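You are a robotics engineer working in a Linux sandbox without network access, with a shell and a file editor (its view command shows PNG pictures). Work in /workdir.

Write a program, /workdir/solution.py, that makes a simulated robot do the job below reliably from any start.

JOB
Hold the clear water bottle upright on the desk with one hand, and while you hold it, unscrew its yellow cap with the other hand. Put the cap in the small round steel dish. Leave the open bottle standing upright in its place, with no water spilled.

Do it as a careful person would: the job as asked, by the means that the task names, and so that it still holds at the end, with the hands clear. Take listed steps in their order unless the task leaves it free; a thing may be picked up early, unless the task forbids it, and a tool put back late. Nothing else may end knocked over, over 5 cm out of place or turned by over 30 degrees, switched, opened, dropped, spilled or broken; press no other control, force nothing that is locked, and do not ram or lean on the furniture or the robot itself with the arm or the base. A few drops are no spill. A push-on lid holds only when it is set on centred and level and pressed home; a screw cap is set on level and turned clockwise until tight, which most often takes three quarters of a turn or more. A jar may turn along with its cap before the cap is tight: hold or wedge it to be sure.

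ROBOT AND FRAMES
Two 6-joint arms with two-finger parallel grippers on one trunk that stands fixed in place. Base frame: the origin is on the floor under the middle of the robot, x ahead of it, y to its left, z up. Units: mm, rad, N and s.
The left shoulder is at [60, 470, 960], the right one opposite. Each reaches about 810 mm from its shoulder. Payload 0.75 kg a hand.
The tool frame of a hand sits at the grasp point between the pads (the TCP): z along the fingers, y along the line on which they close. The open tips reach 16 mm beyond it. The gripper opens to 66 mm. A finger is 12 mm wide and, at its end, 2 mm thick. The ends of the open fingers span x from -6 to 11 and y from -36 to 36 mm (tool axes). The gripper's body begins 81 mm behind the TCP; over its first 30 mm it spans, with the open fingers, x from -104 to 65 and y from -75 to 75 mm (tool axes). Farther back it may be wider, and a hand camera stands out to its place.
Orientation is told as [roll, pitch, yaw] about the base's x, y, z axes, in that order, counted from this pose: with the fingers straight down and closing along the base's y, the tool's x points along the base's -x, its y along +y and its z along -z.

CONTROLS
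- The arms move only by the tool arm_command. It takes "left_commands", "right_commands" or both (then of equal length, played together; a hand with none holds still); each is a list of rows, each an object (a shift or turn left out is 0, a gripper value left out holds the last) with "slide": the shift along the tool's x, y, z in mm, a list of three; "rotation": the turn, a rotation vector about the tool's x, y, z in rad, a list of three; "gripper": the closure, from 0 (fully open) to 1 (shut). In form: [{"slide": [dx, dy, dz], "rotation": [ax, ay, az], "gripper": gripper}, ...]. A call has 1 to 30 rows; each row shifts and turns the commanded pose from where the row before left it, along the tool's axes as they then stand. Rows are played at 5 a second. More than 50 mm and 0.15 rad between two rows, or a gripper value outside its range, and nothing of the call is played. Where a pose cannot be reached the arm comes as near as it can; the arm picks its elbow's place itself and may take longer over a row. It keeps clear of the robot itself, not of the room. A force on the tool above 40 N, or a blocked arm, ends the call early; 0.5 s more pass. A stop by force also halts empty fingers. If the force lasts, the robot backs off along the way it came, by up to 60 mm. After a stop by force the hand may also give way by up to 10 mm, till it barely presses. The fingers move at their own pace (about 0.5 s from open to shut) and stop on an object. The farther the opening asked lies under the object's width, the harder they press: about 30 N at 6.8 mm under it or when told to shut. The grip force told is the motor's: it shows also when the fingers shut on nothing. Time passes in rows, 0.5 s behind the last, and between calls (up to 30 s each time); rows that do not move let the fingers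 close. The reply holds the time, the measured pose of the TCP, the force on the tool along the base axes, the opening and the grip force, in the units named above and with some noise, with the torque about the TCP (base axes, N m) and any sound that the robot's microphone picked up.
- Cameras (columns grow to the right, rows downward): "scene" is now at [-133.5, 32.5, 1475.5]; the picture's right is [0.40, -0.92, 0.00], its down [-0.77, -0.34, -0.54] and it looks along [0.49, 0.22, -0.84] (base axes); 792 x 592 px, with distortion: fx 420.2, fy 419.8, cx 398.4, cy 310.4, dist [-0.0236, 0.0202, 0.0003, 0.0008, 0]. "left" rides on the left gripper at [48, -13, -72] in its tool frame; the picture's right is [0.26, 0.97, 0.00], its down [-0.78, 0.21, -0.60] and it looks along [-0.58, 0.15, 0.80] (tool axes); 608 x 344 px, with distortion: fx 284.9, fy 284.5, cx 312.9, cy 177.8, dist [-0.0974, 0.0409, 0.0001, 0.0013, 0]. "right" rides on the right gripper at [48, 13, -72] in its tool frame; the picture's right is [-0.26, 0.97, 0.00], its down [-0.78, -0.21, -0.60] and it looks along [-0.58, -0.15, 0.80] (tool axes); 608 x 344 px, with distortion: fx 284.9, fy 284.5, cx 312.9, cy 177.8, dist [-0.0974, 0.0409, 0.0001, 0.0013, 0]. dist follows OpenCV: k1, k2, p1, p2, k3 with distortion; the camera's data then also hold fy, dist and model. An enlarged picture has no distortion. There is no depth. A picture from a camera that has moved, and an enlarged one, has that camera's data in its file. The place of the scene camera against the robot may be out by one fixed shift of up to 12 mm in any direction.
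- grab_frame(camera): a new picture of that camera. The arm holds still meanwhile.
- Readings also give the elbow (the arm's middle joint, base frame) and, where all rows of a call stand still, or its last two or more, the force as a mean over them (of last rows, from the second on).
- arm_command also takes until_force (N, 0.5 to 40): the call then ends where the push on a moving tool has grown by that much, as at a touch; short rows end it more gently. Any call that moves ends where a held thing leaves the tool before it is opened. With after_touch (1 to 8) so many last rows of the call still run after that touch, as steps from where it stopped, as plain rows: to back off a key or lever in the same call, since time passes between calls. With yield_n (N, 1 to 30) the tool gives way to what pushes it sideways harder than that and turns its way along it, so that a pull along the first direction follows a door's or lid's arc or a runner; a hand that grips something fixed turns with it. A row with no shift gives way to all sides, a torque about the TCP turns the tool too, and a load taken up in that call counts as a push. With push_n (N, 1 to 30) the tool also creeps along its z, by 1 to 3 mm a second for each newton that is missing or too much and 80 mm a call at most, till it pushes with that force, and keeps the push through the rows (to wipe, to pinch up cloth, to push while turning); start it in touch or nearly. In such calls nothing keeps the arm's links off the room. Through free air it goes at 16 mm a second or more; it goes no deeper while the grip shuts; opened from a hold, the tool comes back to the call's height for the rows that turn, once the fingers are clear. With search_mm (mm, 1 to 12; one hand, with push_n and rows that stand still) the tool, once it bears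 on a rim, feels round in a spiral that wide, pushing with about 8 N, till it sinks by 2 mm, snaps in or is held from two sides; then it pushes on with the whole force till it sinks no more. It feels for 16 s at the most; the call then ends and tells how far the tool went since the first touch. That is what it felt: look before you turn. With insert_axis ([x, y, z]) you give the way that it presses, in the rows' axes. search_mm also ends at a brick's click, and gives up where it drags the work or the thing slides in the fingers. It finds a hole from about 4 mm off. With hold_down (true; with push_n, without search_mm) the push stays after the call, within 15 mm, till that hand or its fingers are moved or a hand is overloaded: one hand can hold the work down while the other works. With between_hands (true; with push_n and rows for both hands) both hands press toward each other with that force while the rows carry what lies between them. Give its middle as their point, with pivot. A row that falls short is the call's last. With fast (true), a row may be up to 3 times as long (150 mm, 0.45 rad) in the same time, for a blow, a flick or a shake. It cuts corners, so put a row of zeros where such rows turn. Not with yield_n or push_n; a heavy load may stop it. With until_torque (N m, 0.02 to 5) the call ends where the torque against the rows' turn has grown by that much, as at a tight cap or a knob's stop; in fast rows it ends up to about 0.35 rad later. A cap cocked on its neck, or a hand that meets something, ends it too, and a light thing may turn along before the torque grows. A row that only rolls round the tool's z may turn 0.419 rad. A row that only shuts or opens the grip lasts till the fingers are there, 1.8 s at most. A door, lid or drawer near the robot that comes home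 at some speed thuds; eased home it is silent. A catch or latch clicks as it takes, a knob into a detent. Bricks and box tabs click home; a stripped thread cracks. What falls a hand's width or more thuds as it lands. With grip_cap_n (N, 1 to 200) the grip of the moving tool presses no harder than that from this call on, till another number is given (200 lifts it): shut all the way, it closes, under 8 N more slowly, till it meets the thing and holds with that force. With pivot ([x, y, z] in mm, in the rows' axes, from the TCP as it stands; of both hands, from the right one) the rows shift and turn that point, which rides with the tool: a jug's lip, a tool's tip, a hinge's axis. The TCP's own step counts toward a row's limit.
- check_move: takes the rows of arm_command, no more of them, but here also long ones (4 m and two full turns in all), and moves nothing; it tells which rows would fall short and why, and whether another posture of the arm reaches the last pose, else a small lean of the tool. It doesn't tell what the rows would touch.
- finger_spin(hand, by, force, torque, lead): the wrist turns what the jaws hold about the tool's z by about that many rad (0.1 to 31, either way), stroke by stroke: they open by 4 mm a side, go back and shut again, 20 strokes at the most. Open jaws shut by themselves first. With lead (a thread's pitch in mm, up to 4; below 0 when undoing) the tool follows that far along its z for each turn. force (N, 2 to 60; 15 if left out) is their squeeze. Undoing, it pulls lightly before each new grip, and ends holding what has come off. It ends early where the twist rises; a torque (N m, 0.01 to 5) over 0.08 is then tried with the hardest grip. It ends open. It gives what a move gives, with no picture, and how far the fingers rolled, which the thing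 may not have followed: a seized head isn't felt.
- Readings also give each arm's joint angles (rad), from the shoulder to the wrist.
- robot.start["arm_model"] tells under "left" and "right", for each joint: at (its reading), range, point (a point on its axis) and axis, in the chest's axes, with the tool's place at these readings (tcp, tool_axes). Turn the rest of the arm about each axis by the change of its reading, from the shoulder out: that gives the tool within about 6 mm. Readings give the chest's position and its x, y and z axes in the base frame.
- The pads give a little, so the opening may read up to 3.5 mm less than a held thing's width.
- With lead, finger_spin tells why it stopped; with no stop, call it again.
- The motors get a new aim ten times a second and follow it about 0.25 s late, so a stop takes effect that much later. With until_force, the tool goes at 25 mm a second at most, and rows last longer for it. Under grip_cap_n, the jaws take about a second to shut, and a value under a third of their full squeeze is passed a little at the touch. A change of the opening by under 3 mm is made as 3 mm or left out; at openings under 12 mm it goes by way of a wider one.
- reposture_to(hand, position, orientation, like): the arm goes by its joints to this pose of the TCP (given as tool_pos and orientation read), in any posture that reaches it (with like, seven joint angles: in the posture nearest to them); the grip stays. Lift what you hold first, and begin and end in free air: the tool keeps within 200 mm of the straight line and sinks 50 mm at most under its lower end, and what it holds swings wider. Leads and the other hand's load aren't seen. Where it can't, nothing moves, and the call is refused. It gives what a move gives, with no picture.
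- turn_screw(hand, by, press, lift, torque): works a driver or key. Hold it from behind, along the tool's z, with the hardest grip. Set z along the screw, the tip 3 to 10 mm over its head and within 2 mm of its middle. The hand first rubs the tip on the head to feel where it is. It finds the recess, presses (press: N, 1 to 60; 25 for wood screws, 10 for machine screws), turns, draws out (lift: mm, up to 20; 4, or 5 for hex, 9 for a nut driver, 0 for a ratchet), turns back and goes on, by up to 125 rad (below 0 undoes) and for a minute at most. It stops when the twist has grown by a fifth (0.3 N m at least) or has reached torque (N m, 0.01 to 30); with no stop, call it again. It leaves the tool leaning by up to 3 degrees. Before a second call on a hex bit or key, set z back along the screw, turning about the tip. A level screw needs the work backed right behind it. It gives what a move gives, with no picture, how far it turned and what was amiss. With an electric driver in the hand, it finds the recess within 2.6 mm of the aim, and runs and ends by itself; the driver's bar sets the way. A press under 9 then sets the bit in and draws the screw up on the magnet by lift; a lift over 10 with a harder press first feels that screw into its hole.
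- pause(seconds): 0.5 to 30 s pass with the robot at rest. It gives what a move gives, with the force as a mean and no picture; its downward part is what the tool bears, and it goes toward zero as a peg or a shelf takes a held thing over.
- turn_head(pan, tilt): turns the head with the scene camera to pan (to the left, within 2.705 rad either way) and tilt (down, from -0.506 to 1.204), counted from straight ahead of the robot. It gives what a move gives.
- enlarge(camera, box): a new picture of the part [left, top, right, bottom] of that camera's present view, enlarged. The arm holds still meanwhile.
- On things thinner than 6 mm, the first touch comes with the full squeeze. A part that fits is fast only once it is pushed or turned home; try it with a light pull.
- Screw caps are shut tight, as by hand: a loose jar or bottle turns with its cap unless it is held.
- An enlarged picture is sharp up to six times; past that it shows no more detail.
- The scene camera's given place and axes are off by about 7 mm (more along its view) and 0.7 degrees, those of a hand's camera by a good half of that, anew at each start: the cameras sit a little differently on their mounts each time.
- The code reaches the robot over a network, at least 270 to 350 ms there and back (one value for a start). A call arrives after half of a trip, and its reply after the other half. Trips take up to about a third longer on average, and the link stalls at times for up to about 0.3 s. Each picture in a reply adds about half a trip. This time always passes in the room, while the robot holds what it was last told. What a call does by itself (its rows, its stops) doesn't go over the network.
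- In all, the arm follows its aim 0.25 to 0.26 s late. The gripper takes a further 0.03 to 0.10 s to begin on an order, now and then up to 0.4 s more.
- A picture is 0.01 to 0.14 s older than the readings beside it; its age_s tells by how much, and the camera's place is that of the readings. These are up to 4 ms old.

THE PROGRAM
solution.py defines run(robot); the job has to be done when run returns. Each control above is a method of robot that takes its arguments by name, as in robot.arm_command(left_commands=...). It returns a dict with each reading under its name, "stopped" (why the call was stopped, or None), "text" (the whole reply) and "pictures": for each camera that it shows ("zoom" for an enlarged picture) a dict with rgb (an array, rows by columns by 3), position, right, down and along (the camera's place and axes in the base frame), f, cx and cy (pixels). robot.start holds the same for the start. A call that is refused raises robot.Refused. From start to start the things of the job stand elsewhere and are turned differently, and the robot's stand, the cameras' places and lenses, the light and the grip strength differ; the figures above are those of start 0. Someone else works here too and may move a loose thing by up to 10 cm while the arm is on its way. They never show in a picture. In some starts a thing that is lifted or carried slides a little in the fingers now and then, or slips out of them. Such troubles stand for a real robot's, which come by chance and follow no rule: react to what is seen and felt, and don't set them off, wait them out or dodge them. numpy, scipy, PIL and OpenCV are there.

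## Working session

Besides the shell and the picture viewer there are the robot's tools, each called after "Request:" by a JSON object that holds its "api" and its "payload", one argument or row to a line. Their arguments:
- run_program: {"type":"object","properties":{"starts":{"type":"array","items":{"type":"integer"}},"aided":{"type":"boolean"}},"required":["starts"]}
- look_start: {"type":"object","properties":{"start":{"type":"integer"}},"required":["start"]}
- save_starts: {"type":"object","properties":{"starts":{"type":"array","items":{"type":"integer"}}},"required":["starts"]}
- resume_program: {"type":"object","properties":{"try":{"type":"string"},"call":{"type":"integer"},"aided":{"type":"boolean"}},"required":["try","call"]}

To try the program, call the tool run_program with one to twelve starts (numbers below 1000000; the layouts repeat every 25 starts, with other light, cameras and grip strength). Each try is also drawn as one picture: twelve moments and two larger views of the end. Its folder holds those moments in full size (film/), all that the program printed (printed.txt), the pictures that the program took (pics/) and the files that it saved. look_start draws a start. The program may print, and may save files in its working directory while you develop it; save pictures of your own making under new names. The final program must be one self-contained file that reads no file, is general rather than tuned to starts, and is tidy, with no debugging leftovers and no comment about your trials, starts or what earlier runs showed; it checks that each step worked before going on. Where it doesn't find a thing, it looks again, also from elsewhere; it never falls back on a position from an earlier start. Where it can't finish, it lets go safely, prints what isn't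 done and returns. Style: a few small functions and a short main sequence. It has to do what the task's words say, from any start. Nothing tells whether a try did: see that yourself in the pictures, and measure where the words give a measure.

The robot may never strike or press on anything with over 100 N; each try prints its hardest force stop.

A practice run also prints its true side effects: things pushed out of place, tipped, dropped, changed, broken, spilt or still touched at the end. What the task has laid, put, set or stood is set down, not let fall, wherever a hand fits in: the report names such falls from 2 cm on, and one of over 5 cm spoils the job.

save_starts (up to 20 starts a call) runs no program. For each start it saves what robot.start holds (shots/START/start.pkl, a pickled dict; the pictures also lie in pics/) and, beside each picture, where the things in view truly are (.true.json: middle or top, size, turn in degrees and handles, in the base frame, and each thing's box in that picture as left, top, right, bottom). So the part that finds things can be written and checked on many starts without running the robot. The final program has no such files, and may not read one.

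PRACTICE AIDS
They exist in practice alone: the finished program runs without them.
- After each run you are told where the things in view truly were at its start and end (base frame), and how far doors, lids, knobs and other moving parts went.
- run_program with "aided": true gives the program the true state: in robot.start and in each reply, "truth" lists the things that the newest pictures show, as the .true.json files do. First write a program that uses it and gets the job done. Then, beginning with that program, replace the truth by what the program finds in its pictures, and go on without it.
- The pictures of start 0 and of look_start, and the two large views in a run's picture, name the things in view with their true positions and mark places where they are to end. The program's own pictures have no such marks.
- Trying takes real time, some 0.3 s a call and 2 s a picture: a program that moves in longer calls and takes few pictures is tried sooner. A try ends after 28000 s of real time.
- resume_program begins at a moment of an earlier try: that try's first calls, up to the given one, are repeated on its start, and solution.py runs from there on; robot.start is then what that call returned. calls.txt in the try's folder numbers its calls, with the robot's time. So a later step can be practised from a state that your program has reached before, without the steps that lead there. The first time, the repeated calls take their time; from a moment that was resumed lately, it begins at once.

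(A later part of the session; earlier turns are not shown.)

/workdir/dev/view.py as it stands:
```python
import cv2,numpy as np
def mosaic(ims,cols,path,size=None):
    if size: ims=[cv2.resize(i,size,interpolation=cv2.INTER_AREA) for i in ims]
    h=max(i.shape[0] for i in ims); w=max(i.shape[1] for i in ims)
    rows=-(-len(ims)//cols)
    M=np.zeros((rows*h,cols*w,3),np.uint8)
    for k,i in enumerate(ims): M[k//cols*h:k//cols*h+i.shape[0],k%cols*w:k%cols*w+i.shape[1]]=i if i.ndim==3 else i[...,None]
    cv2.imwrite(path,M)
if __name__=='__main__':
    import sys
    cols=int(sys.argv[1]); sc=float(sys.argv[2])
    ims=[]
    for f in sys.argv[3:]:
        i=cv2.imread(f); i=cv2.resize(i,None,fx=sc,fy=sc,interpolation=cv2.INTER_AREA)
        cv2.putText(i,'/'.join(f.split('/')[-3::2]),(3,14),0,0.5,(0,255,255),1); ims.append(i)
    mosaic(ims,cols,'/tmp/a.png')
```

```bash
cd /workdir; cut -c1-230 runs/011_start6/printed.txt | head -130
```

```text
start w[421, -90, 856] y168 t0 l[421, -90, 960] y168 t0 s[530, -180, 760] y-90 t0
   match_edges -> ([-1.6 -4.1  2.3], 0.65)  [0.7s]
   match_edges -> ([0.4 0.  2. ], 0.61)  [0.4s]
#1 t=2 l move [ 286.5   28.3 1090. ] rot(z=-0,t=1) err [-2.7  2.9 -0.9] lag [[2, -4], [25, -30], [60, -12]] s[0 1 0] F[-10.2, 19.4, -11.5] Tz -0.04 w66.1
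#2 t=5 l swing [ 290.  400. 1130.] rot(z=-17,t=0) err [ 3.5 -2.7 -4.5] lag [[2, -7], [26, -30], [60, -6]] s[1 0 1] F[11.7, -4.7, 10.3] Tz 0.02 w66.1
#3 t=6 r move [ 347.5 -229.9 1090. ] rot(z=0,t=1) err [-1.  -1.9  1.5] lag [[4, -4], [25, -7], [14, -12]] s[0 1 0] F[-10.5, -8.3, -12.6] Tz -0.09 w66.1
#4 t=8 r swing [ 290. -400. 1130.] rot(z=17,t=0) err [ 4.8  2.4 -4.6] lag [[5, -4], [25, -7], [14, -5]] s[0 0 1] F[10.6, 4.5, 8.1] Tz -0.05 w66.1
#6 PIC scene w[421, -90, 856] y168 t0 l[421, -90, 960] y168 t0
   match_edges -> ([ 523.7 -166.7  748.7], 0.85)  [0.3s]
   find_dish -> [ 520.8 -165.9  752. ]  [0.3s]
#8 PIC scene w[421, -90, 856] y168 t0 l[421, -90, 960] y168 t0
   spot_cap -> Cap([413.5 -75.8 966. ], ax[2.7 1. ], 0.43)  [0.1s]
#9 t=16 l swing [ 300.7   98.5 1076. ] rot(z=-57,t=81) err [ 0.9  0.8 -0.6] lag [[2, -7], [26, -1], [60, -2]] s[0 1 1] F[0.0, -1.7, 8.2] Tz 0.01 w66.1
#10 t=18 l move [311.   82.6 956. ] rot(z=-57,t=83) err [  5.5 -11.2  15.7] lag [[-3, -7], [26, -1], [16, -2]] s[0 1 0] F[-4.7, 9.9, 6.4] Tz -0.1 w66.1
#11 t=20 l move [311.   82.6 956. ] rot(z=-57,t=83) err [ 1.9  2.4 -9.5] lag [[0, 0], [26, 1], [16, -1]] s[1 1 1] F[1.7, -4.5, 5.7] Tz 0.1 w66.1
#12 t=21 l move [311.   82.6 956. ] rot(z=-57,t=83) err [ 0.7  1.3 -1.4] lag [[10, 0], [28, 1], [19, -1]] s[0 0 0] F[-0.6, 1.3, -12.7] Tz 0.06 w66.1
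#13 PIC left w[421, -90, 856] y168 t0 l[421, -90, 960] y168 t0 s[530, -180, 760] y-90 t0
   find_cap -> Cap([ 417.  -104.8  970.6], ax[2.3 5. ], 0.37)  [0.0s]
#14 t=24 l move [364.6 -20.4 960.6] rot(z=-58,t=83) err [-3.7 -3.6  1.2] lag [[2, 0], [28, 5], [16, -1]] s[0 1 0] F[-7.6, 12.4, 3.6] Tz 0.09 w66.1
#15 t=25 l move [364.6 -20.4 960.6] rot(z=-58,t=83) err [ 0.9  1.3 -2.2] lag [[2, 1], [28, 7], [16, 1]] s[1 1 1] F[1.3, -4.5, 4.8] Tz 0.05 w66.1
#16 PIC left w[421, -90, 856] y168 t0 l[421, -90, 960] y168 t0 s[530, -180, 760] y-90 t0
   find_cap -> Cap([ 416.7 -100.7  968.6], ax[2.2 4.7], 0.24)  [0.0s]
#17 t=28 l move [393.  -62.8 958.6] rot(z=-58,t=83) err [0.1 0.4 2.2] lag [[2, 2], [28, 5], [18, 1]] s[1 1 0] F[-9.4, 13.9, 3.2] Tz 0.03 w66.1
#18 PIC left w[421, -90, 856] y168 t0 l[421, -90, 960] y168 t0 s[530, -180, 760] y-90 t0 p[760, -170, 755] y0 t90
   find_cap -> Cap([415.7 -98.2 968.2], ax[1.2 5.4], 0.15)  [0.0s]
#19 t=30 l move [415.7 -98.2 958.2] rot(z=-58,t=83) err [-0.2 -0.1 -0.1] lag [[2, 2], [28, 5], [18, 1]] s[1 1 0] F[-9.8, 15.8, 2.9] Tz 0.03 w66.1
#20 PIC left w[421, -90, 856] y168 t0 l[421, -90, 960] y168 t0 s[530, -180, 760] y-90 t0 p[760, -170, 755] y0 t90
   find_cap -> Cap([416.5 -98.1 968.8], ax[-0.6  7.5], 0.22)  [0.0s]
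#21 t=32 l move [ 428.6 -117.5  958.8] rot(z=-57,t=83) err [-0.4 -1.1 -0.7] lag [[2, 1], [28, 7], [14, 1]] s[1 1 0] F[-12.0, 16.2, 2.4] Tz 0.07 w66.1
#22 PIC left w[421, -90, 856] y168 t0 l[421, -90, 960] y168 t0 s[530, -180, 760] y-90 t0 p[760, -170, 755] y0 t90
   find_cap -> Cap([417.3 -97.1 969.4], ax[ 1.4 12. ], 0.30)  [0.0s]
#23 t=34 l move [ 429.5 -116.5  959.4] rot(z=-57,t=83) err [ 0.1 -0.5 -3.5] lag [[2, 0], [34, 7], [14, -2]] s[1 0 1] F[6.4, -12.1, -2.7] Tz 0.03 w66.1
#24 t=35 l move [ 429.5 -116.5  959.4] rot(z=-57,t=83) err [ 0.6  0.3 -5.7] lag [[2, 2], [42, 7], [14, -3]] s[1 0 1] F[8.1, -15.5, -7.1] Tz 0.03 w66.1
#25 t=36 l move [ 429.5 -116.5  959.4] rot(z=-57,t=83) err [ 1.5  0.2 -4.1] lag [[2, 2], [52, 7], [13, -3]] s[0 0 0] F[0.1, 1.6, -8.6] Tz -0.04 w66.1
#26 t=37 l move [ 429.5 -116.5  959.4] rot(z=-57,t=83) err [0.3 0.2 1.3] lag [[3, 2], [52, 7], [13, -2]] s[0 0 1] F[12.7, -17.7, -6.6] Tz -0.06 w66.1
#27 PIC left w[421, -90, 856] y168 t0 l[421, -90, 960] y168 t0 s[530, -180, 760] y-90 t0 p[760, -170, 755] y0 t90
   find_cap -> Cap([415.7 -97.4 967.8], ax[0.1 5.4], 0.20)  [0.0s]
   close_in -> [415.7 -97.4 967.8]  [0.2s]
   plan_strokes -> (0, 1.45)  [0.0s]
#28 t=40 l move [ 427.8 -116.7  932.8] rot(z=-57,t=83) err [ 0.3  0.5 -0.6] lag [[3, 2], [52, 7], [13, 0]] s[0 1 1] F[3.1, -3.9, 6.2] Tz -0.06 w66.1
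#29 t=43 l move [ 427.8 -116.7  866.8] rot(z=-57,t=83) err [-1.  -1.5 -1.6] lag [[3, 2], [52, 11], [7, 0]] s[0 1 0] F[-7.0, 12.2, 6.7] Tz 0.0 w66.1
#30 left grip (0,) {'force': 20} -> w=52.8 F=18.2 at [ 427.5 -118.4  866.2]
   hold_bottle -> (left, right, [415.7 -97.4 967.8])  [0.3s]
   plan_strokes -> (0, 1.45)  [0.0s]
#31 t=49 r move [ 415.7  -97.4 1087.8] rot(z=129,t=0) err [ -9.5  -8.8 -41.5] lag [[5, 0], [25, -11], [54, -5]] s[1 1 0] F[-16.2, -16.9, -10.3] Tz -0.06 w66.1
#32 t=50 r move [ 415.7  -97.4 1037.8] rot(z=129,t=0) err [  7.9   5.6 -40.8] lag [[2, 0], [25, -7], [45, -5]] s[0 1 0] F[-15.3, -15.4, -4.6] Tz 0.05 w66.1
#33 PIC right w[422, -90, 857] y167 t1 l[423, -90, 960] y167 t1 s[530, -180, 760] y-90 t0 p[760, -170, 755] y0 t90
   find_cap -> Cap([422.9 -82.8 966.4], ax[-1.6 -1.8], 0.26)  [0.0s]
#34 right grip (56,) {} -> w=56.0 F=0.1 at [424.1 -91.3 997.1]
#35 t=54 r move [422.9 -82.8 986.4] rot(z=129,t=0) err [ 14.6  12.9 -17.8] lag [[2, -3], [25, -30], [60, -5]] s[1 1 0] F[2.7, 2.2, 11.1] Tz 0.1 w56.3
#36 t=55 r move [422.9 -82.8 986.4] rot(z=129,t=0) err [  7.4   7.2 -13. ] lag [[2, -2], [49, -30], [60, -7]] s[1 0 1] F[26.1, 27.4, 8.0] Tz 0.05 w56.0
#37 t=56 r move [422.9 -82.8 986.4] rot(z=129,t=0) err [ 3.7  3.9 -0.4] lag [[2, -3], [55, -30], [60, -16]] s[1 0 1] F[25.4, 27.2, 9.1] Tz 0.01 w56.0
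#38 t=58 r move [422.9 -82.8 986.4] rot(z=129,t=0) err [-1.2 -0.9  0.2] lag [[2, -3], [46, -30], [60, -1]] s[1 0 1] F[24.6, 25.5, 8.5] Tz 0.04 w56.0
#39 t=59 r move [422.9 -82.8 961.4] rot(z=129,t=0) err [ 0.3  1.3 -0.2] lag [[2, -2], [44, -30], [60, 3]] s[1 0 1] F[13.0, 13.9, 0.6] Tz 0.0 w56.0
#40 t=60 r move [422.9 -82.8 961.4] rot(z=129,t=0) err [ 0.3  1.1 -0.2] lag [[3, -2], [51, -30], [60, -9]] s[0 0 1] F[21.4, 23.7, 6.2] Tz -0.04 w56.0
#41 PIC right w[423, -90, 857] y167 t1 l[424, -90, 960] y167 t1 s[530, -180, 760] y-90 t0 p[760, -170, 755] y0 t90
   find_cap -> Cap([422.5 -84.7 966.1], ax[-1.3 -4.4], 0.21)  [0.0s]
#42 t=62 r move [422.6 -84.3 961.1] rot(z=129,t=5) err [-0.2 -2.1  0.8] lag [[2, -2], [47, -30], [60, -5]] s[0 0 1] F[19.7, 20.3, 5.2] Tz -0.03 w56.0
#43 t=63 r move [422.6 -84.3 961.1] rot(z=129,t=5) err [ 6.6  7.2 -5.9] lag [[2, -3], [47, 0], [29, -5]] s[1 1 0] F[-16.5, -18.2, -5.3] Tz 0.07 w56.0
#44 t=65 r move [422.6 -84.3 961.1] rot(z=129,t=5) err [-3.7 -2.4 -1.5] lag [[2, -1], [43, 0], [29, 6]] s[1 0 1] F[20.7, 20.4, 5.0] Tz 0.01 w56.0
#45 t=66 r move [422.6 -84.3 961.1] rot(z=129,t=5) err [2.  3.2 0.5] lag [[4, -1], [43, -2], [30, 6]] s[0 1 0] F[-18.0, -19.6, -7.5] Tz -0.02 w56.0
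#46 t=67 r move [422.6 -84.3 961.1] rot(z=129,t=5) err [-0.6 -1.2  0.2] lag [[4, -1], [46, -2], [30, 0]] s[0 0 1] F[19.0, 20.9, 4.2] Tz -0.04 w56.0
#47 t=68 r move [422.6 -84.3 961.1] rot(z=129,t=5) err [2.1 2.  0. ] lag [[4, -2], [46, 5], [20, 0]] s[1 1 0] F[-15.9, -16.2, -5.1] Tz 0.04 w56.0
#48 t=70 r move [422.6 -84.3 961.1] rot(z=129,t=5) err [-1.7 -1.5 -0.1] lag [[4, -2], [47, 5], [20, -1]] s[1 0 1] F[19.1, 19.4, 5.6] Tz -0.01 w56.0
#49 t=71 r move [422.6 -84.3 961.1] rot(z=129,t=5) err [ 1.1  1.7 -1. ] lag [[4, -1], [47, 7], [20, -1]] s[1 1 0] F[-18.5, -19.0, -7.1] Tz -0.04 w56.0
#50 t=72 r move [422.6 -84.3 961.1] rot(z=129,t=5) err [ 1.1 -0.5 -1.7] lag [[1, -1], [53, 7], [20, -7]] s[0 0 1] F[14.0, 16.1, 1.4] Tz -0.08 w56.0
#51 t=73 r move [422.6 -84.3 961.1] rot(z=129,t=5) err [ 0.7 -0.3  4.6] lag [[1, -2], [42, 7], [24, -7]] s[1 0 0] F[1.4, -0.6, -6.5] Tz 0.04 w56.0
#52 PIC right w[423, -90, 857] y167 t1 l[425, -90, 960] y167 t1 s[530, -180, 760] y-90 t0 p[760, -170, 755] y0 t90
   find_cap -> Cap([423.  -85.8 966.7], ax[-3.1 -9. ], 0.21)  [0.0s]
#53 t=75 r move [423.3 -85.  961.7] rot(z=129,t=9) err [-3.6 -4.2 -4.1] lag [[2, -2], [45, 7], [24, 0]] s[0 0 1] F[17.9, 18.5, 4.6] Tz 0.03 w56.0
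#54 t=76 r move [423.3 -85.  961.7] rot(z=129,t=9) err [3.  3.  3.4] lag [[2, -2], [45, -2], [31, 0]] s[1 1 0] F[-16.4, -16.9, -6.8] Tz 0.01 w56.0
#55 t=78 r move [423.3 -85.  961.7] rot(z=129,t=9) err [-3.1 -2.2  0.7] lag [[2, -2], [42, -2], [31, 0]] s[1 0 1] F[18.6, 18.4, 5.5] Tz 0.03 w56.0
#56 t=79 r move [423.3 -85.  961.7] rot(z=129,t=9) err [ 3.9  1.9 -0.1] lag [[-2, -2], [42, 3], [24, 0]] s[0 1 0] F[-16.6, -17.0, -6.0] Tz -0.04 w56.0
#57 t=80 r move [423.3 -85.  961.7] rot(z=129,t=9) err [-2.6 -2.6 -2.3] lag [[-2, -2], [43, 3], [24, 4]] s[1 0 1] F[19.6, 18.4, 3.9] Tz 0.03 w56.0
#58 t=81 r move [423.3 -85.  961.7] rot(z=129,t=9) err [2.5 2.7 1.3] lag [[-2, -2], [43, 6], [16, 4]] s[1 1 0] F[-17.4, -17.7, -7.2] Tz 0.03 w56.0
#59 t=82 r move [423.3 -85.  961.7] rot(z=129,t=9) err [-0.4 -0.2  1.6] lag [[-2, -2], [47, 6], [16, -8]] s[1 0 1] F[18.3, 17.4, 3.3] Tz 0.0 w56.0
#60 t=84 r move [423.3 -85.  961.7] rot(z=129,t=9) err [-1.2 -1.1 -2.4] lag [[-1, -1], [47, 8], [16, -4]] s[1 1 1] F[0.7, 1.3, 4.2] Tz -0.01 w56.0
#61 t=85 r move [423.3 -85.  961.7] rot(z=129,t=9) err [1.9 2.  0.8] lag [[-1, -1], [47, 10], [11, -4]] s[1 1 0] F[-14.3, -15.8, -5.7] Tz 0.01 w56.0
#62 t=86 r move [423.3 -85.  961.7] rot(z=129,t=9) err [-1.  -0.8 -0.2] lag [[-1, -1], [50, 10], [11, -10]] s[1 0 1] F[18.9, 18.5, 5.8] Tz 0.0 w56.0
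#63 PIC right w[423, -90, 857] y167 t1 l[426, -89, 960] y167 t1 s[530, -180, 760] y-90 t0 p[760, -170, 755] y0 t90
   find_cap -> Cap([423.1 -84.4 966.5], ax[-3.2 -8.1], 0.32)  [0.0s]
#64 t=88 r move [423.4 -83.7 961.6] rot(z=129,t=9) err [2.  1.1 0.8] lag [[-1, -2], [50, 7], [16, -10]] s[1 1 0] F[-17.2, -17.8, -7.0] Tz 0.01 w56.0
#65 t=89 r move [423.4 -83.7 961.6] rot(z=129,t=9) err [-2.3 -2.7  0.1] lag [[-1, -3], [44, 7], [16, -2]] s[1 0 1] F[19.6, 19.0, 4.1] Tz 0.05 w56.0
#66 t=90 r move [423.4 -83.7 961.6] rot(z=129,t=9) err [1.4 2.5 0.6] lag [[-1, -1], [44, 13], [3, -2]] s[1 1 0] F[-16.8, -18.1, -7.1] Tz 0.03 w56.0
#67 t=92 r move [423.4 -83.7 961.6] rot(z=129,t=9) err [-0.6  0.5 -0.5] lag [[1, -1], [50, 13], [3, -11]] s[0 0 1] F[18.0, 19.1, 3.3] Tz 0.01 w56.0
#68 PIC right w[423, -90, 857] y167 t2 l[426, -89, 961] y167 t2 s[530, -180, 760] y-90 t0 p[760, -170, 755] y0 t90
   find_cap -> Cap([423.6 -85.  966.5], ax[ -3.1 -10.9], 0.24)  [0.0s]
#69 t=98 r move [423.8 -84.  961.6] rot(z=-37,t=11) err [-0.2 -1.6 -0. ] lag [[-1, -1], [46, 13], [3, -4]] s[0 0 1] F[15.7, 15.6, 2.8] Tz 0.06 w56.0
#70 t=100 r move [423.8 -84.  961.6] rot(z=-37,t=11) err [-0.4 -1.2  0.1] lag [[-1, -3], [46, 9], [11, -4]] s[1 1 0] F[-12.0, -12.5, -3.0] Tz 0.05 w56.0
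#71 t=101 r move [423.8 -84.  961.6] rot(z=-37,t=11) err [-0.6  0.6 -0.1] lag [[-1, -1], [46, 7], [14, -4]] s[1 1 0] F[-15.3, -16.3, -5.1] Tz 0.04 w56.0
#72 PIC right w[423, -90, 857] y167 t2 l[426, -89, 961] y167 t2 s[530, -180, 760] y-90 t0 p[760, -170, 755] y0 t90
   find_cap -> Cap([425.  -84.  966.6], ax[-2.  -2.2], 0.17)  [0.0s]
#73 t=103 r move [425.2 -83.8 961.6] rot(z=-37,t=3) err [ 1.4  1.4 -0.4] lag [[-1, -3], [46, 6], [18, -4]] s[1 1 0] F[-18.4, -20.4, -8.4] Tz 0.05 w56.0
#74 t=104 r move [425.2 -83.8 961.6] rot(z=-37,t=3) err [-0.7 -0.9 -1.3] lag [[-1, -2], [50, 6], [18, -8]] s[1 0 1] F[19.3, 19.6, 3.2] Tz -0.05 w56.0
#75 t=105 r move [425.2 -83.8 961.6] rot(z=-37,t=3) err [0.5 1.6 0. ] lag [[-1, -1], [50, 6], [18, -8]] s[1 1 0] F[-17.5, -20.1, -7.5] Tz 0.04 w56.0
#76 t=107 r move [425.2 -83.8 961.6] rot(z=-37,t=3) err [-2.8 -2.2  0.4] lag [[1, -1], [45, 6], [18, 1]] s[0 0 1] F[21.0, 21.5, 4.8] Tz -0.01 w56.0
#77 t=108 r move [425.2 -83.8 961.6] rot(z=-37,t=3) err [ 1.2  1.8 -0.4] lag [[2, -1], [45, 1], [28, 1]] s[0 1 0] F[-19.7, -19.3, -8.0] Tz -0.03 w56.0
#78 t=109 r move [425.2 -83.8 961.6] rot(z=-37,t=3) err [-0.8 -0.9 -1.9] lag [[1, -1], [48, 1], [28, 1]] s[0 0 1] F[17.5, 19.3, 2.1] Tz -0.06 w56.0
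#79 t=110 r move [425.2 -83.8 961.6] rot(z=-37,t=3) err [3.1 3.1 0.5] lag [[1, -1], [48, 7], [17, 1]] s[0 1 0] F[-18.9, -19.7, -7.3] Tz 0.01 w56.0
#80 t=112 r move [425.2 -83.8 961.6] rot(z=-37,t=3) err [-2.1 -2.4  0.8] lag [[1, -1], [43, 7], [17, 6]] s[0 0 1] F[20.0, 21.1, 5.9] Tz -0.01 w56.0
#81 t=113 r move [425.2 -83.8 961.6] rot(z=-37,t=3) err [-0.7 -0.9  0.8] lag [[1, -1], [43, 0], [27, 6]] s[0 1 0] F[-18.0, -18.6, -7.5] Tz 0.0 w56.0
#82 t=114 r move [425.2 -83.8 961.6] rot(z=-37,t=3) err [ 1.8  1.4 -0.4] lag [[0, -1], [43, 7], [15, 6]] s[0 1 0] F[-19.3, -19.3, -8.6] Tz 0.01 w56.0
#83 PIC right w[423, -90, 857] y167 t2 l[426, -89, 961] y167 t2 s[530, -180, 760] y-90 t0 p[760, -170, 755] y0 t90
   find_cap -> Cap([425.1 -83.  966.8], ax[-1.6  0.9], 0.21)  [0.0s]
#84 t=116 r move [425.2 -83.1 961.8] rot(z=-37,t=2) err [-0.3 -2.   0.7] lag [[0, -3], [43, -1], [27, 6]] s[1 1 0] F[-19.4, -21.2, -7.8] Tz 0.08 w56.0
#85 t=117 r move [425.2 -83.1 961.8] rot(z=-37,t=2) err [ 0.8  1.1 -0.4] lag [[0, -3], [43, 4], [20, 6]] s[1 1 0] F[-19.7, -20.8, -8.5] Tz 0.08 w56.0
#86 t=118 r move [425.2 -83.1 961.8] rot(z=-37,t=2) err [-0.6  0.1 -0.4] lag [[0, -2], [51, 4], [20, -6]] s[1 0 1] F[22.6, 22.3, 4.9] Tz 0.03 w56.0
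#87 PIC right w[423, -90, 857] y167 t2 l[426, -89, 961] y167 t2 s[530, -180, 760] y-90 t0 p[760, -170, 755] y0 t90
   find_cap -> Cap([425.1 -82.6 966.5], ax[-2.2  1.7], 0.29)  [0.1s]
#88 right grip (0,) {} -> w=30.2 F=32.7 at [423.4 -83.8 961.4]
#90 t=130 r move [422.8 -83.2 962.9] rot(z=129,t=9) err [-1.9 -0.  -0.1] lag [[0, -2], [51, 4], [20, -6]] s[0 1 0] F[-19.3, -19.9, 0.4] Tz -0.12 w30.7 CONTACT
#91 right grip (56,) {} -> w=55.7 F=0.0 at [422.3 -82.8 963. ]
#92 t=138 r move [425.3 -82.7 961.5] rot(z=-37,t=3) err [0.2 1.4 0.7] lag [[2, -2], [51, 6], [15, -6]] s[0 1 0] F[-19.6, -21.2, -8.7] Tz 0.07 w55.7
#93 t=139 r move [425.3 -82.7 961.5] rot(z=-37,t=3) err [-2.8 -2.2  1. ] lag [[3, -2], [46, 6], [15, -1]] s[0 0 1] F[21.4, 23.6, 6.4] Tz -0.01 w55.7
#94 t=140 r move [425.3 -82.7 961.5] rot(z=-37,t=3) err [ 0.7  1.3 -1.2] lag [[4, -2], [46, 7], [16, -1]] s[0 1 0] F[-20.0, -20.9, -7.5] Tz -0.05 w55.7
#95 t=141 r move [425.3 -82.7 961.5] rot(z=-37,t=3) err [ 0.2 -1.8 -1. ] lag [[1, -2], [41, 7], [16, 12]] s[0 0 1] F[20.7, 24.1, 6.3] Tz -0.05 w55.7
#96 t=142 r move [425.3 -82.7 961.5] rot(z=-37,t=3) err [1.7 0.7 0.4] lag [[1, -3], [41, 10], [10, 10]] s[1 1 0] F[-20.2, -22.3, -8.7] Tz 0.04 w55.7
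#97 t=144 r move [425.3 -82.7 961.5] rot(z=-37,t=3) err [ 0.2  0.3 -0.5] lag [[1, -5], [46, 10], [10, 1]] s[1 0 1] F[22.1, 23.4, 7.0] Tz 0.0 w55.7
#98 PIC right w[424, -89, 857] y168 t2 l[425, -87, 962] y-28 t2 s[530, -180, 760] y-90 t0 p[760, -170, 755] y0 t90
   find_cap -> Cap([424.2 -81.1 968.6], ax[-2.2  1.7], 0.12)  [0.0s]
#99 t=145 r move [424.4 -81.2 963.6] rot(z=-37,t=3) err [-0.2 -0.2 -0. ] lag [[1, -2], [46, 10], [10, 1]] s[1 1 0] F[-19.1, -22.7, -9.2] Tz 0.11 w55.7
#100 PIC right w[424, -89, 857] y168 t2 l[425, -87, 962] y-28 t2 s[530, -180, 760] y-90 t0 p[760, -170, 755] y0 t90
   find_cap -> Cap([424.2 -80.8 968.4], ax[-2.2  1.7], 0.16)  [0.0s]
#101 right grip (0,) {} -> w=30.7 F=32.7 at [424.1 -81.  963.6]
#103 t=156 r move [422.8 -83.2 964.8] rot(z=129,t=9) err [-0.5  0.8  1.9] lag [[1, -2], [46, 10], [10, 1]] s[0 1 0] F[-15.0, -14.9, -6.8] Tz -0.06 w30.7 CONTACT
#104 PIC right w[422, -90, 857] y168 t1 l[423, -88, 965] y137 t4 s[530, -180, 760] y-90 t0 p[760, -170, 755] y0 t90
   yellow_length -> 81.66  [0.0s]
#105 t=158 r move [422.2 -82.4 975.7] rot(z=129,t=9) err [-0.4 -0.2  3.3] lag [[1, -2], [46, 10], [10, 1]] s[1 0 0] F[-4.2, -4.8, -9.8] Tz 0.03 w30.7 CONTACT
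#106 PIC right w[423, -90, 857] y168 t1 l[423, -88, 977] y137 t4 s[530, -180, 760] y-90 t0 p[760, -170, 755] y0 t90
   yellow_length -> 93.72  [0.0s]
```

View /workdir/runs/011_start6/film.png

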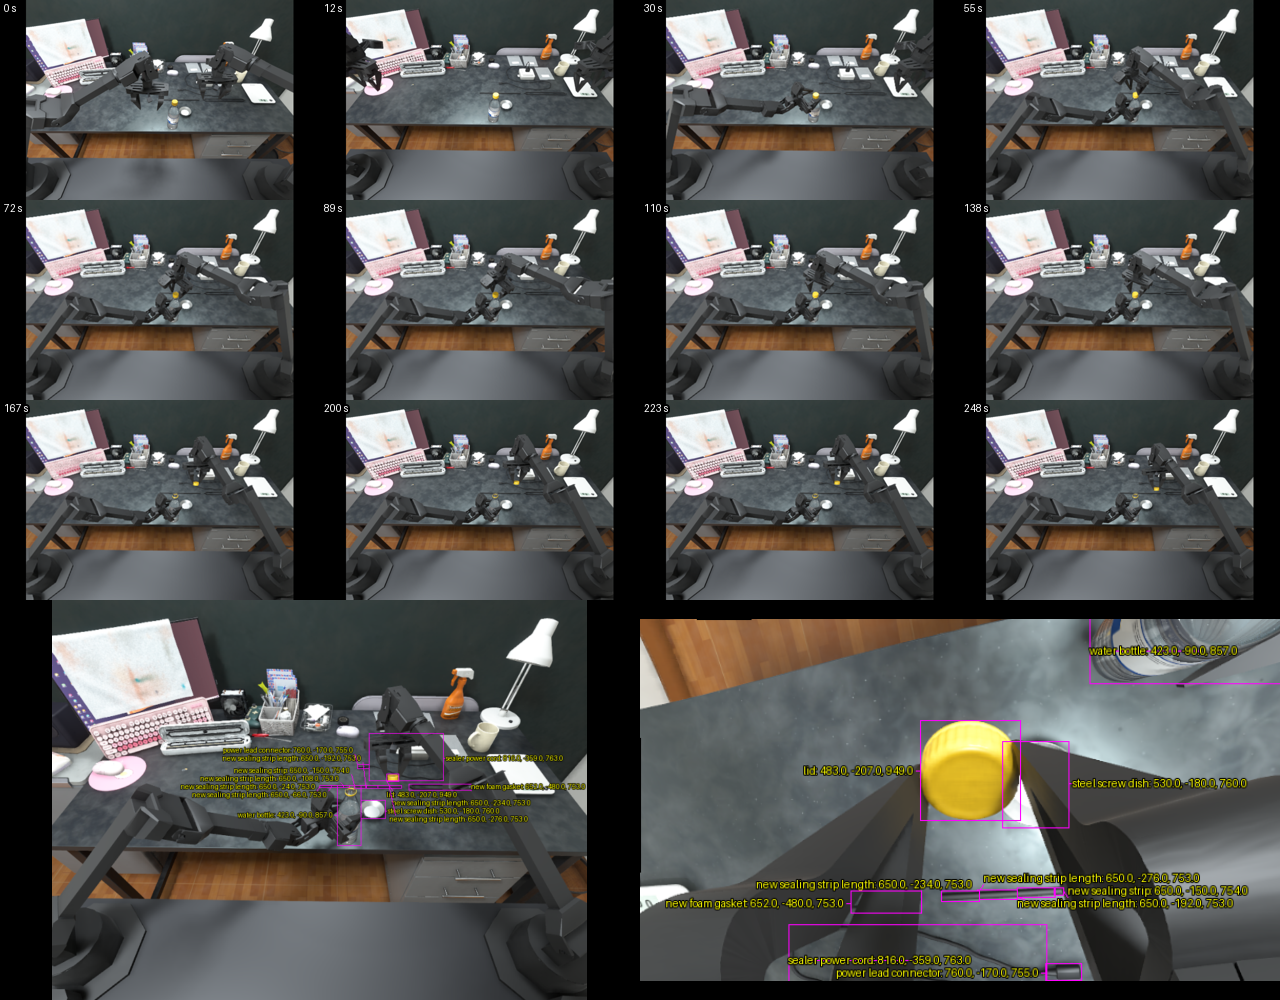

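```bash
cd /workdir; cut -c1-250 runs/011_start6/printed.txt | sed -n 130,175p; python3 dev/view.py 3 0.85 runs/011_start6/pics/{013,020,022,027}_left.png runs/011_start6/pics/{033,041,052,068,072,087,104,106}_right.png
```

```text
   yellow_length -> 93.72  [0.0s]
   comes_off -> True  [0.0s]
#107 t=160 r move [ 421.8  -82.7 1004. ] rot(z=129,t=9) err [-0.8  1.   1.8] lag [[1, -1], [46, 13], [-1, -1]] s[1 1 0] F[-17.8, -19.3, -9.8] Tz -0.01 w30.7
#108 t=162 r move [ 421.   -81.7 1035.8] rot(z=129,t=9) err [-1.5 -1.8 -0.7] lag [[1, -1], [46, 8], [9, -1]] s[1 1 0] F[-19.1, -20.0, -12.7] Tz 0.0 w30.7
   unscrew -> (([-0.2  0.3  1.7], [ 0. -0. -1.]), [423.6 -85.  966.5])  [0.7s]
   best_frame -> (0.17, rot(z=5,t=11))  [0.0s]
#109 t=167 r move [ 546.5 -163.8 1035.1] rot(z=5,t=11) err [-50.3 -28.6 -56.1] lag [[2, -1], [46, 10], [7, -1]] s[0 1 0] F[-7.5, -2.9, -13.5] Tz -0.64 w30.7
#110 t=169 r move [ 546.5 -163.8  879.4] rot(z=5,t=11) err [-30.8 -17.6 -26.3] lag [[3, -1], [46, -12], [36, -1]] s[0 1 0] F[4.4, 2.9, 5.4] Tz 0.0 w30.7
#111 !! arm_command stopped=stopped in row 3 (right hand): the force on the tool passed its limit at 40 N (the readings are from after the stop); the commanded pose is now the measured one ['stops so far: 1, the hardest at 40 N', 'stopped in row 3 (r
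#111 t=170 r move [ 546.5 -163.8  879.4] rot(z=5,t=15) err [-27.4 -15.8 -24.9] lag [[3, -1], [46, -12], [36, -1]] s[0 0 0] F[14.3, 8.4, -1.2] Tz -0.01 w30.7
#112 PIC right w[423, -90, 857] y168 t2 l[515, -187, 854] y13 t24 s[530, -180, 760] y-90 t0 p[760, -170, 755] y0 t90 n[652, -480, 753] y-90 t0 s[816, -359, 763] y0 tNone s[860, -380, 806] y-90 t0
   match_edges -> ([ 546.8 -192.6  721.3], 0.33)  [0.2s]
   find_dish -> None  [0.2s]
#113 !! arm_command stopped=None ['right hand out of reach, approached as far as the arm can: row 9 (row 9: joint 5 at its end (1 is at the shoulder); short by 10.0 mm and 0.0 rad)', 'stops so far: 1, the hardest at 40 N']
#113 t=174 r move [ 519.1 -179.6 1060. ] rot(z=5,t=15) err [-34.5 -19.5 -59. ] lag [[2, -1], [22, -12], [60, -1]] s[0 0 0] F[6.6, 6.6, -16.2] Tz -0.75 w30.7
#115 PIC scene w[423, -90, 857] y168 t2 l[482, -206, 1001] y13 t22 s[530, -180, 760] y-90 t0 p[760, -170, 755] y0 t90 n[652, -480, 753] y-90 t0 s[816, -359, 763] y0 tNone
   match_edges -> ([ 522.7 -166.3  749.7], 0.83)  [0.3s]
   find_dish -> [ 520.7 -165.8  752. ]  [0.3s]
   best_frame -> (0.17, rot(z=5,t=11))  [0.0s]
#116 !! arm_command stopped=stopped in row 2 (right hand): the force on the tool passed its limit at 40 N (the readings are from after the stop); the commanded pose is now the measured one ['stops so far: 2, the hardest at 40 N', 'stopped in row 2 (r
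#116 t=177 r move [ 484.7 -199.1 1020. ] rot(z=4,t=15) err [  2.8   1.7 -37.2] lag [[2, -1], [22, -12], [60, -1]] s[0 1 0] F[21.4, 13.0, 4.5] Tz -0.04 w30.7
#117 !! arm_command stopped=None ['stops so far: 2, the hardest at 40 N']
#117 t=179 r move [ 546.4 -163.6  982.8] rot(z=5,t=11) err [-49.3 -30.8 -31.6] lag [[-1, -1], [22, -30], [60, -1]] s[0 1 0] F[14.2, 8.8, 4.9] Tz 0.01 w30.7
#118 !! arm_command stopped=None ['stops so far: 2, the hardest at 40 N']
#118 t=181 r move [ 546.4 -163.6  879.4] rot(z=5,t=11) err [-31.9 -19.2 -30.4] lag [[-1, -2], [22, -30], [57, -1]] s[1 1 0] F[-20.2, -11.7, 0.8] Tz 0.02 w30.7
#119 !! arm_command stopped=None ['stops so far: 2, the hardest at 40 N']
#119 t=182 r move [ 546.4 -163.6  879.4] rot(z=5,t=11) err [-27.1 -16.  -14.8] lag [[-1, -2], [-22, -30], [17, -1]] s[1 0 0] F[-11.7, -7.4, -4.7] Tz -0.04 w30.7
#120 !! arm_command stopped=None ['stops so far: 2, the hardest at 40 N']
#120 t=184 r move [ 546.4 -163.6  879.4] rot(z=5,t=11) err [-32.7 -18.4 -39.7] lag [[-1, -1], [-30, -30], [60, -1]] s[1 0 0] F[-3.4, -1.5, -4.3] Tz -0.04 w30.7
#121 !! arm_command stopped=None ['stops so far: 2, the hardest at 40 N']
#121 t=185 r move [ 546.4 -163.6  879.4] rot(z=5,t=11) err [-33.5 -19.  -45.8] lag [[0, 0], [-30, -30], [60, -1]] s[1 0 0] F[-14.5, -8.5, -4.0] Tz -0.05 w30.7
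#122 !! arm_command stopped=None ['stops so far: 2, the hardest at 40 N']
#122 t=187 r move [ 546.4 -163.6  879.4] rot(z=5,t=11) err [-33.5 -20.2 -53.8] lag [[0, -1], [-30, -30], [60, -1]] s[1 0 0] F[7.1, 4.6, -4.5] Tz -0.05 w30.7
#123 !! arm_command stopped=None ['stops so far: 2, the hardest at 40 N']
#123 t=189 r move [ 546.4 -163.6  879.4] rot(z=5,t=11) err [-27.2 -17.6 -26.4] lag [[0, -2], [-30, -30], [37, -1]] s[1 0 0] F[-25.6, -15.6, 2.9] Tz 0.02 w30.7
#124 !! arm_command stopped=None ['stops so far: 2, the hardest at 40 N']
#124 t=190 r move [ 546.4 -163.6  879.4] rot(z=5,t=11) err [-28.1 -16.5 -22.3] lag [[0, -2], [-30, -30], [10, -1]] s[1 0 0] F[-3.8, -3.5, 5.6] Tz 0.03 w30.7
#125 !! arm_command stopped=None ['stops so far: 2, the hardest at 40 N']
#125 t=192 r move [ 546.4 -163.6  879.4] rot(z=5,t=11) err [-26.2 -15.4 -14.1] lag [[0, -2], [-30, -30], [-28, -28]] s[1 0 0] F[-20.1, -13.2, 5.6] Tz -0.01 w30.7
#126 !! arm_command stopped=None ['stops so far: 2, the hardest at 40 N']
#126 t=193 r move [ 546.4 -163.6  879.4] rot(z=5,t=11) err [-26.1 -15.4 -12.7] lag [[0, -3], [-30, -30], [-6, -28]] s[1 0 0] F[-14.5, -9.3, 7.1] Tz 0.01 w30.7
#127 !! arm_command stopped=None ['stops so far: 2, the hardest at 40 N']
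#127 t=194 r move [ 546.4 -163.6  879.4] rot(z=5,t=11) err [-29.2 -16.1 -22.9] lag [[0, -1], [-30, -30], [39, -28]] s[1 0 0] F[-21.3, -12.8, 2.4] Tz 0.0 w30.7
#128 PIC right w[423, -90, 857] y167 t2 l[514, -187, 860] y13 t24 s[530, -180, 760] y-90 t0 p[760, -170, 755] y0 t90 n[652, -480, 753] y-90 t0 s[816, -359, 763] y0 tNone s[860, -380, 806] y-90 t0
   match_edges -> ([ 546.7 -191.8  727.3], 0.34)  [0.2s]
   find_dish -> None  [0.2s][ WARN:0@0.008] global loadsave.cpp:275 findDecoder imread_('runs/011_start6/pics/013_left.png'): can't open/read file: check file path/integrity
Traceback (most recent call last):
  File "/workdir/dev/view.py", line 14, in <module>
    i=cv2.imread(f); i=cv2.resize(i,None,fx=sc,fy=sc,interpolation=cv2.INTER_AREA)
                       ~~~~~~~~~~^^^^^^^^^^^^^^^^^^^^^^^^^^^^^^^^^^^^^^^^^^^^^^^^^
cv2.error: OpenCV(4.12.0) /io/opencv/modules/imgproc/src/resize.cpp:4208: error: (-215:Assertion failed) !ssize.empty() in function 'resize'
```

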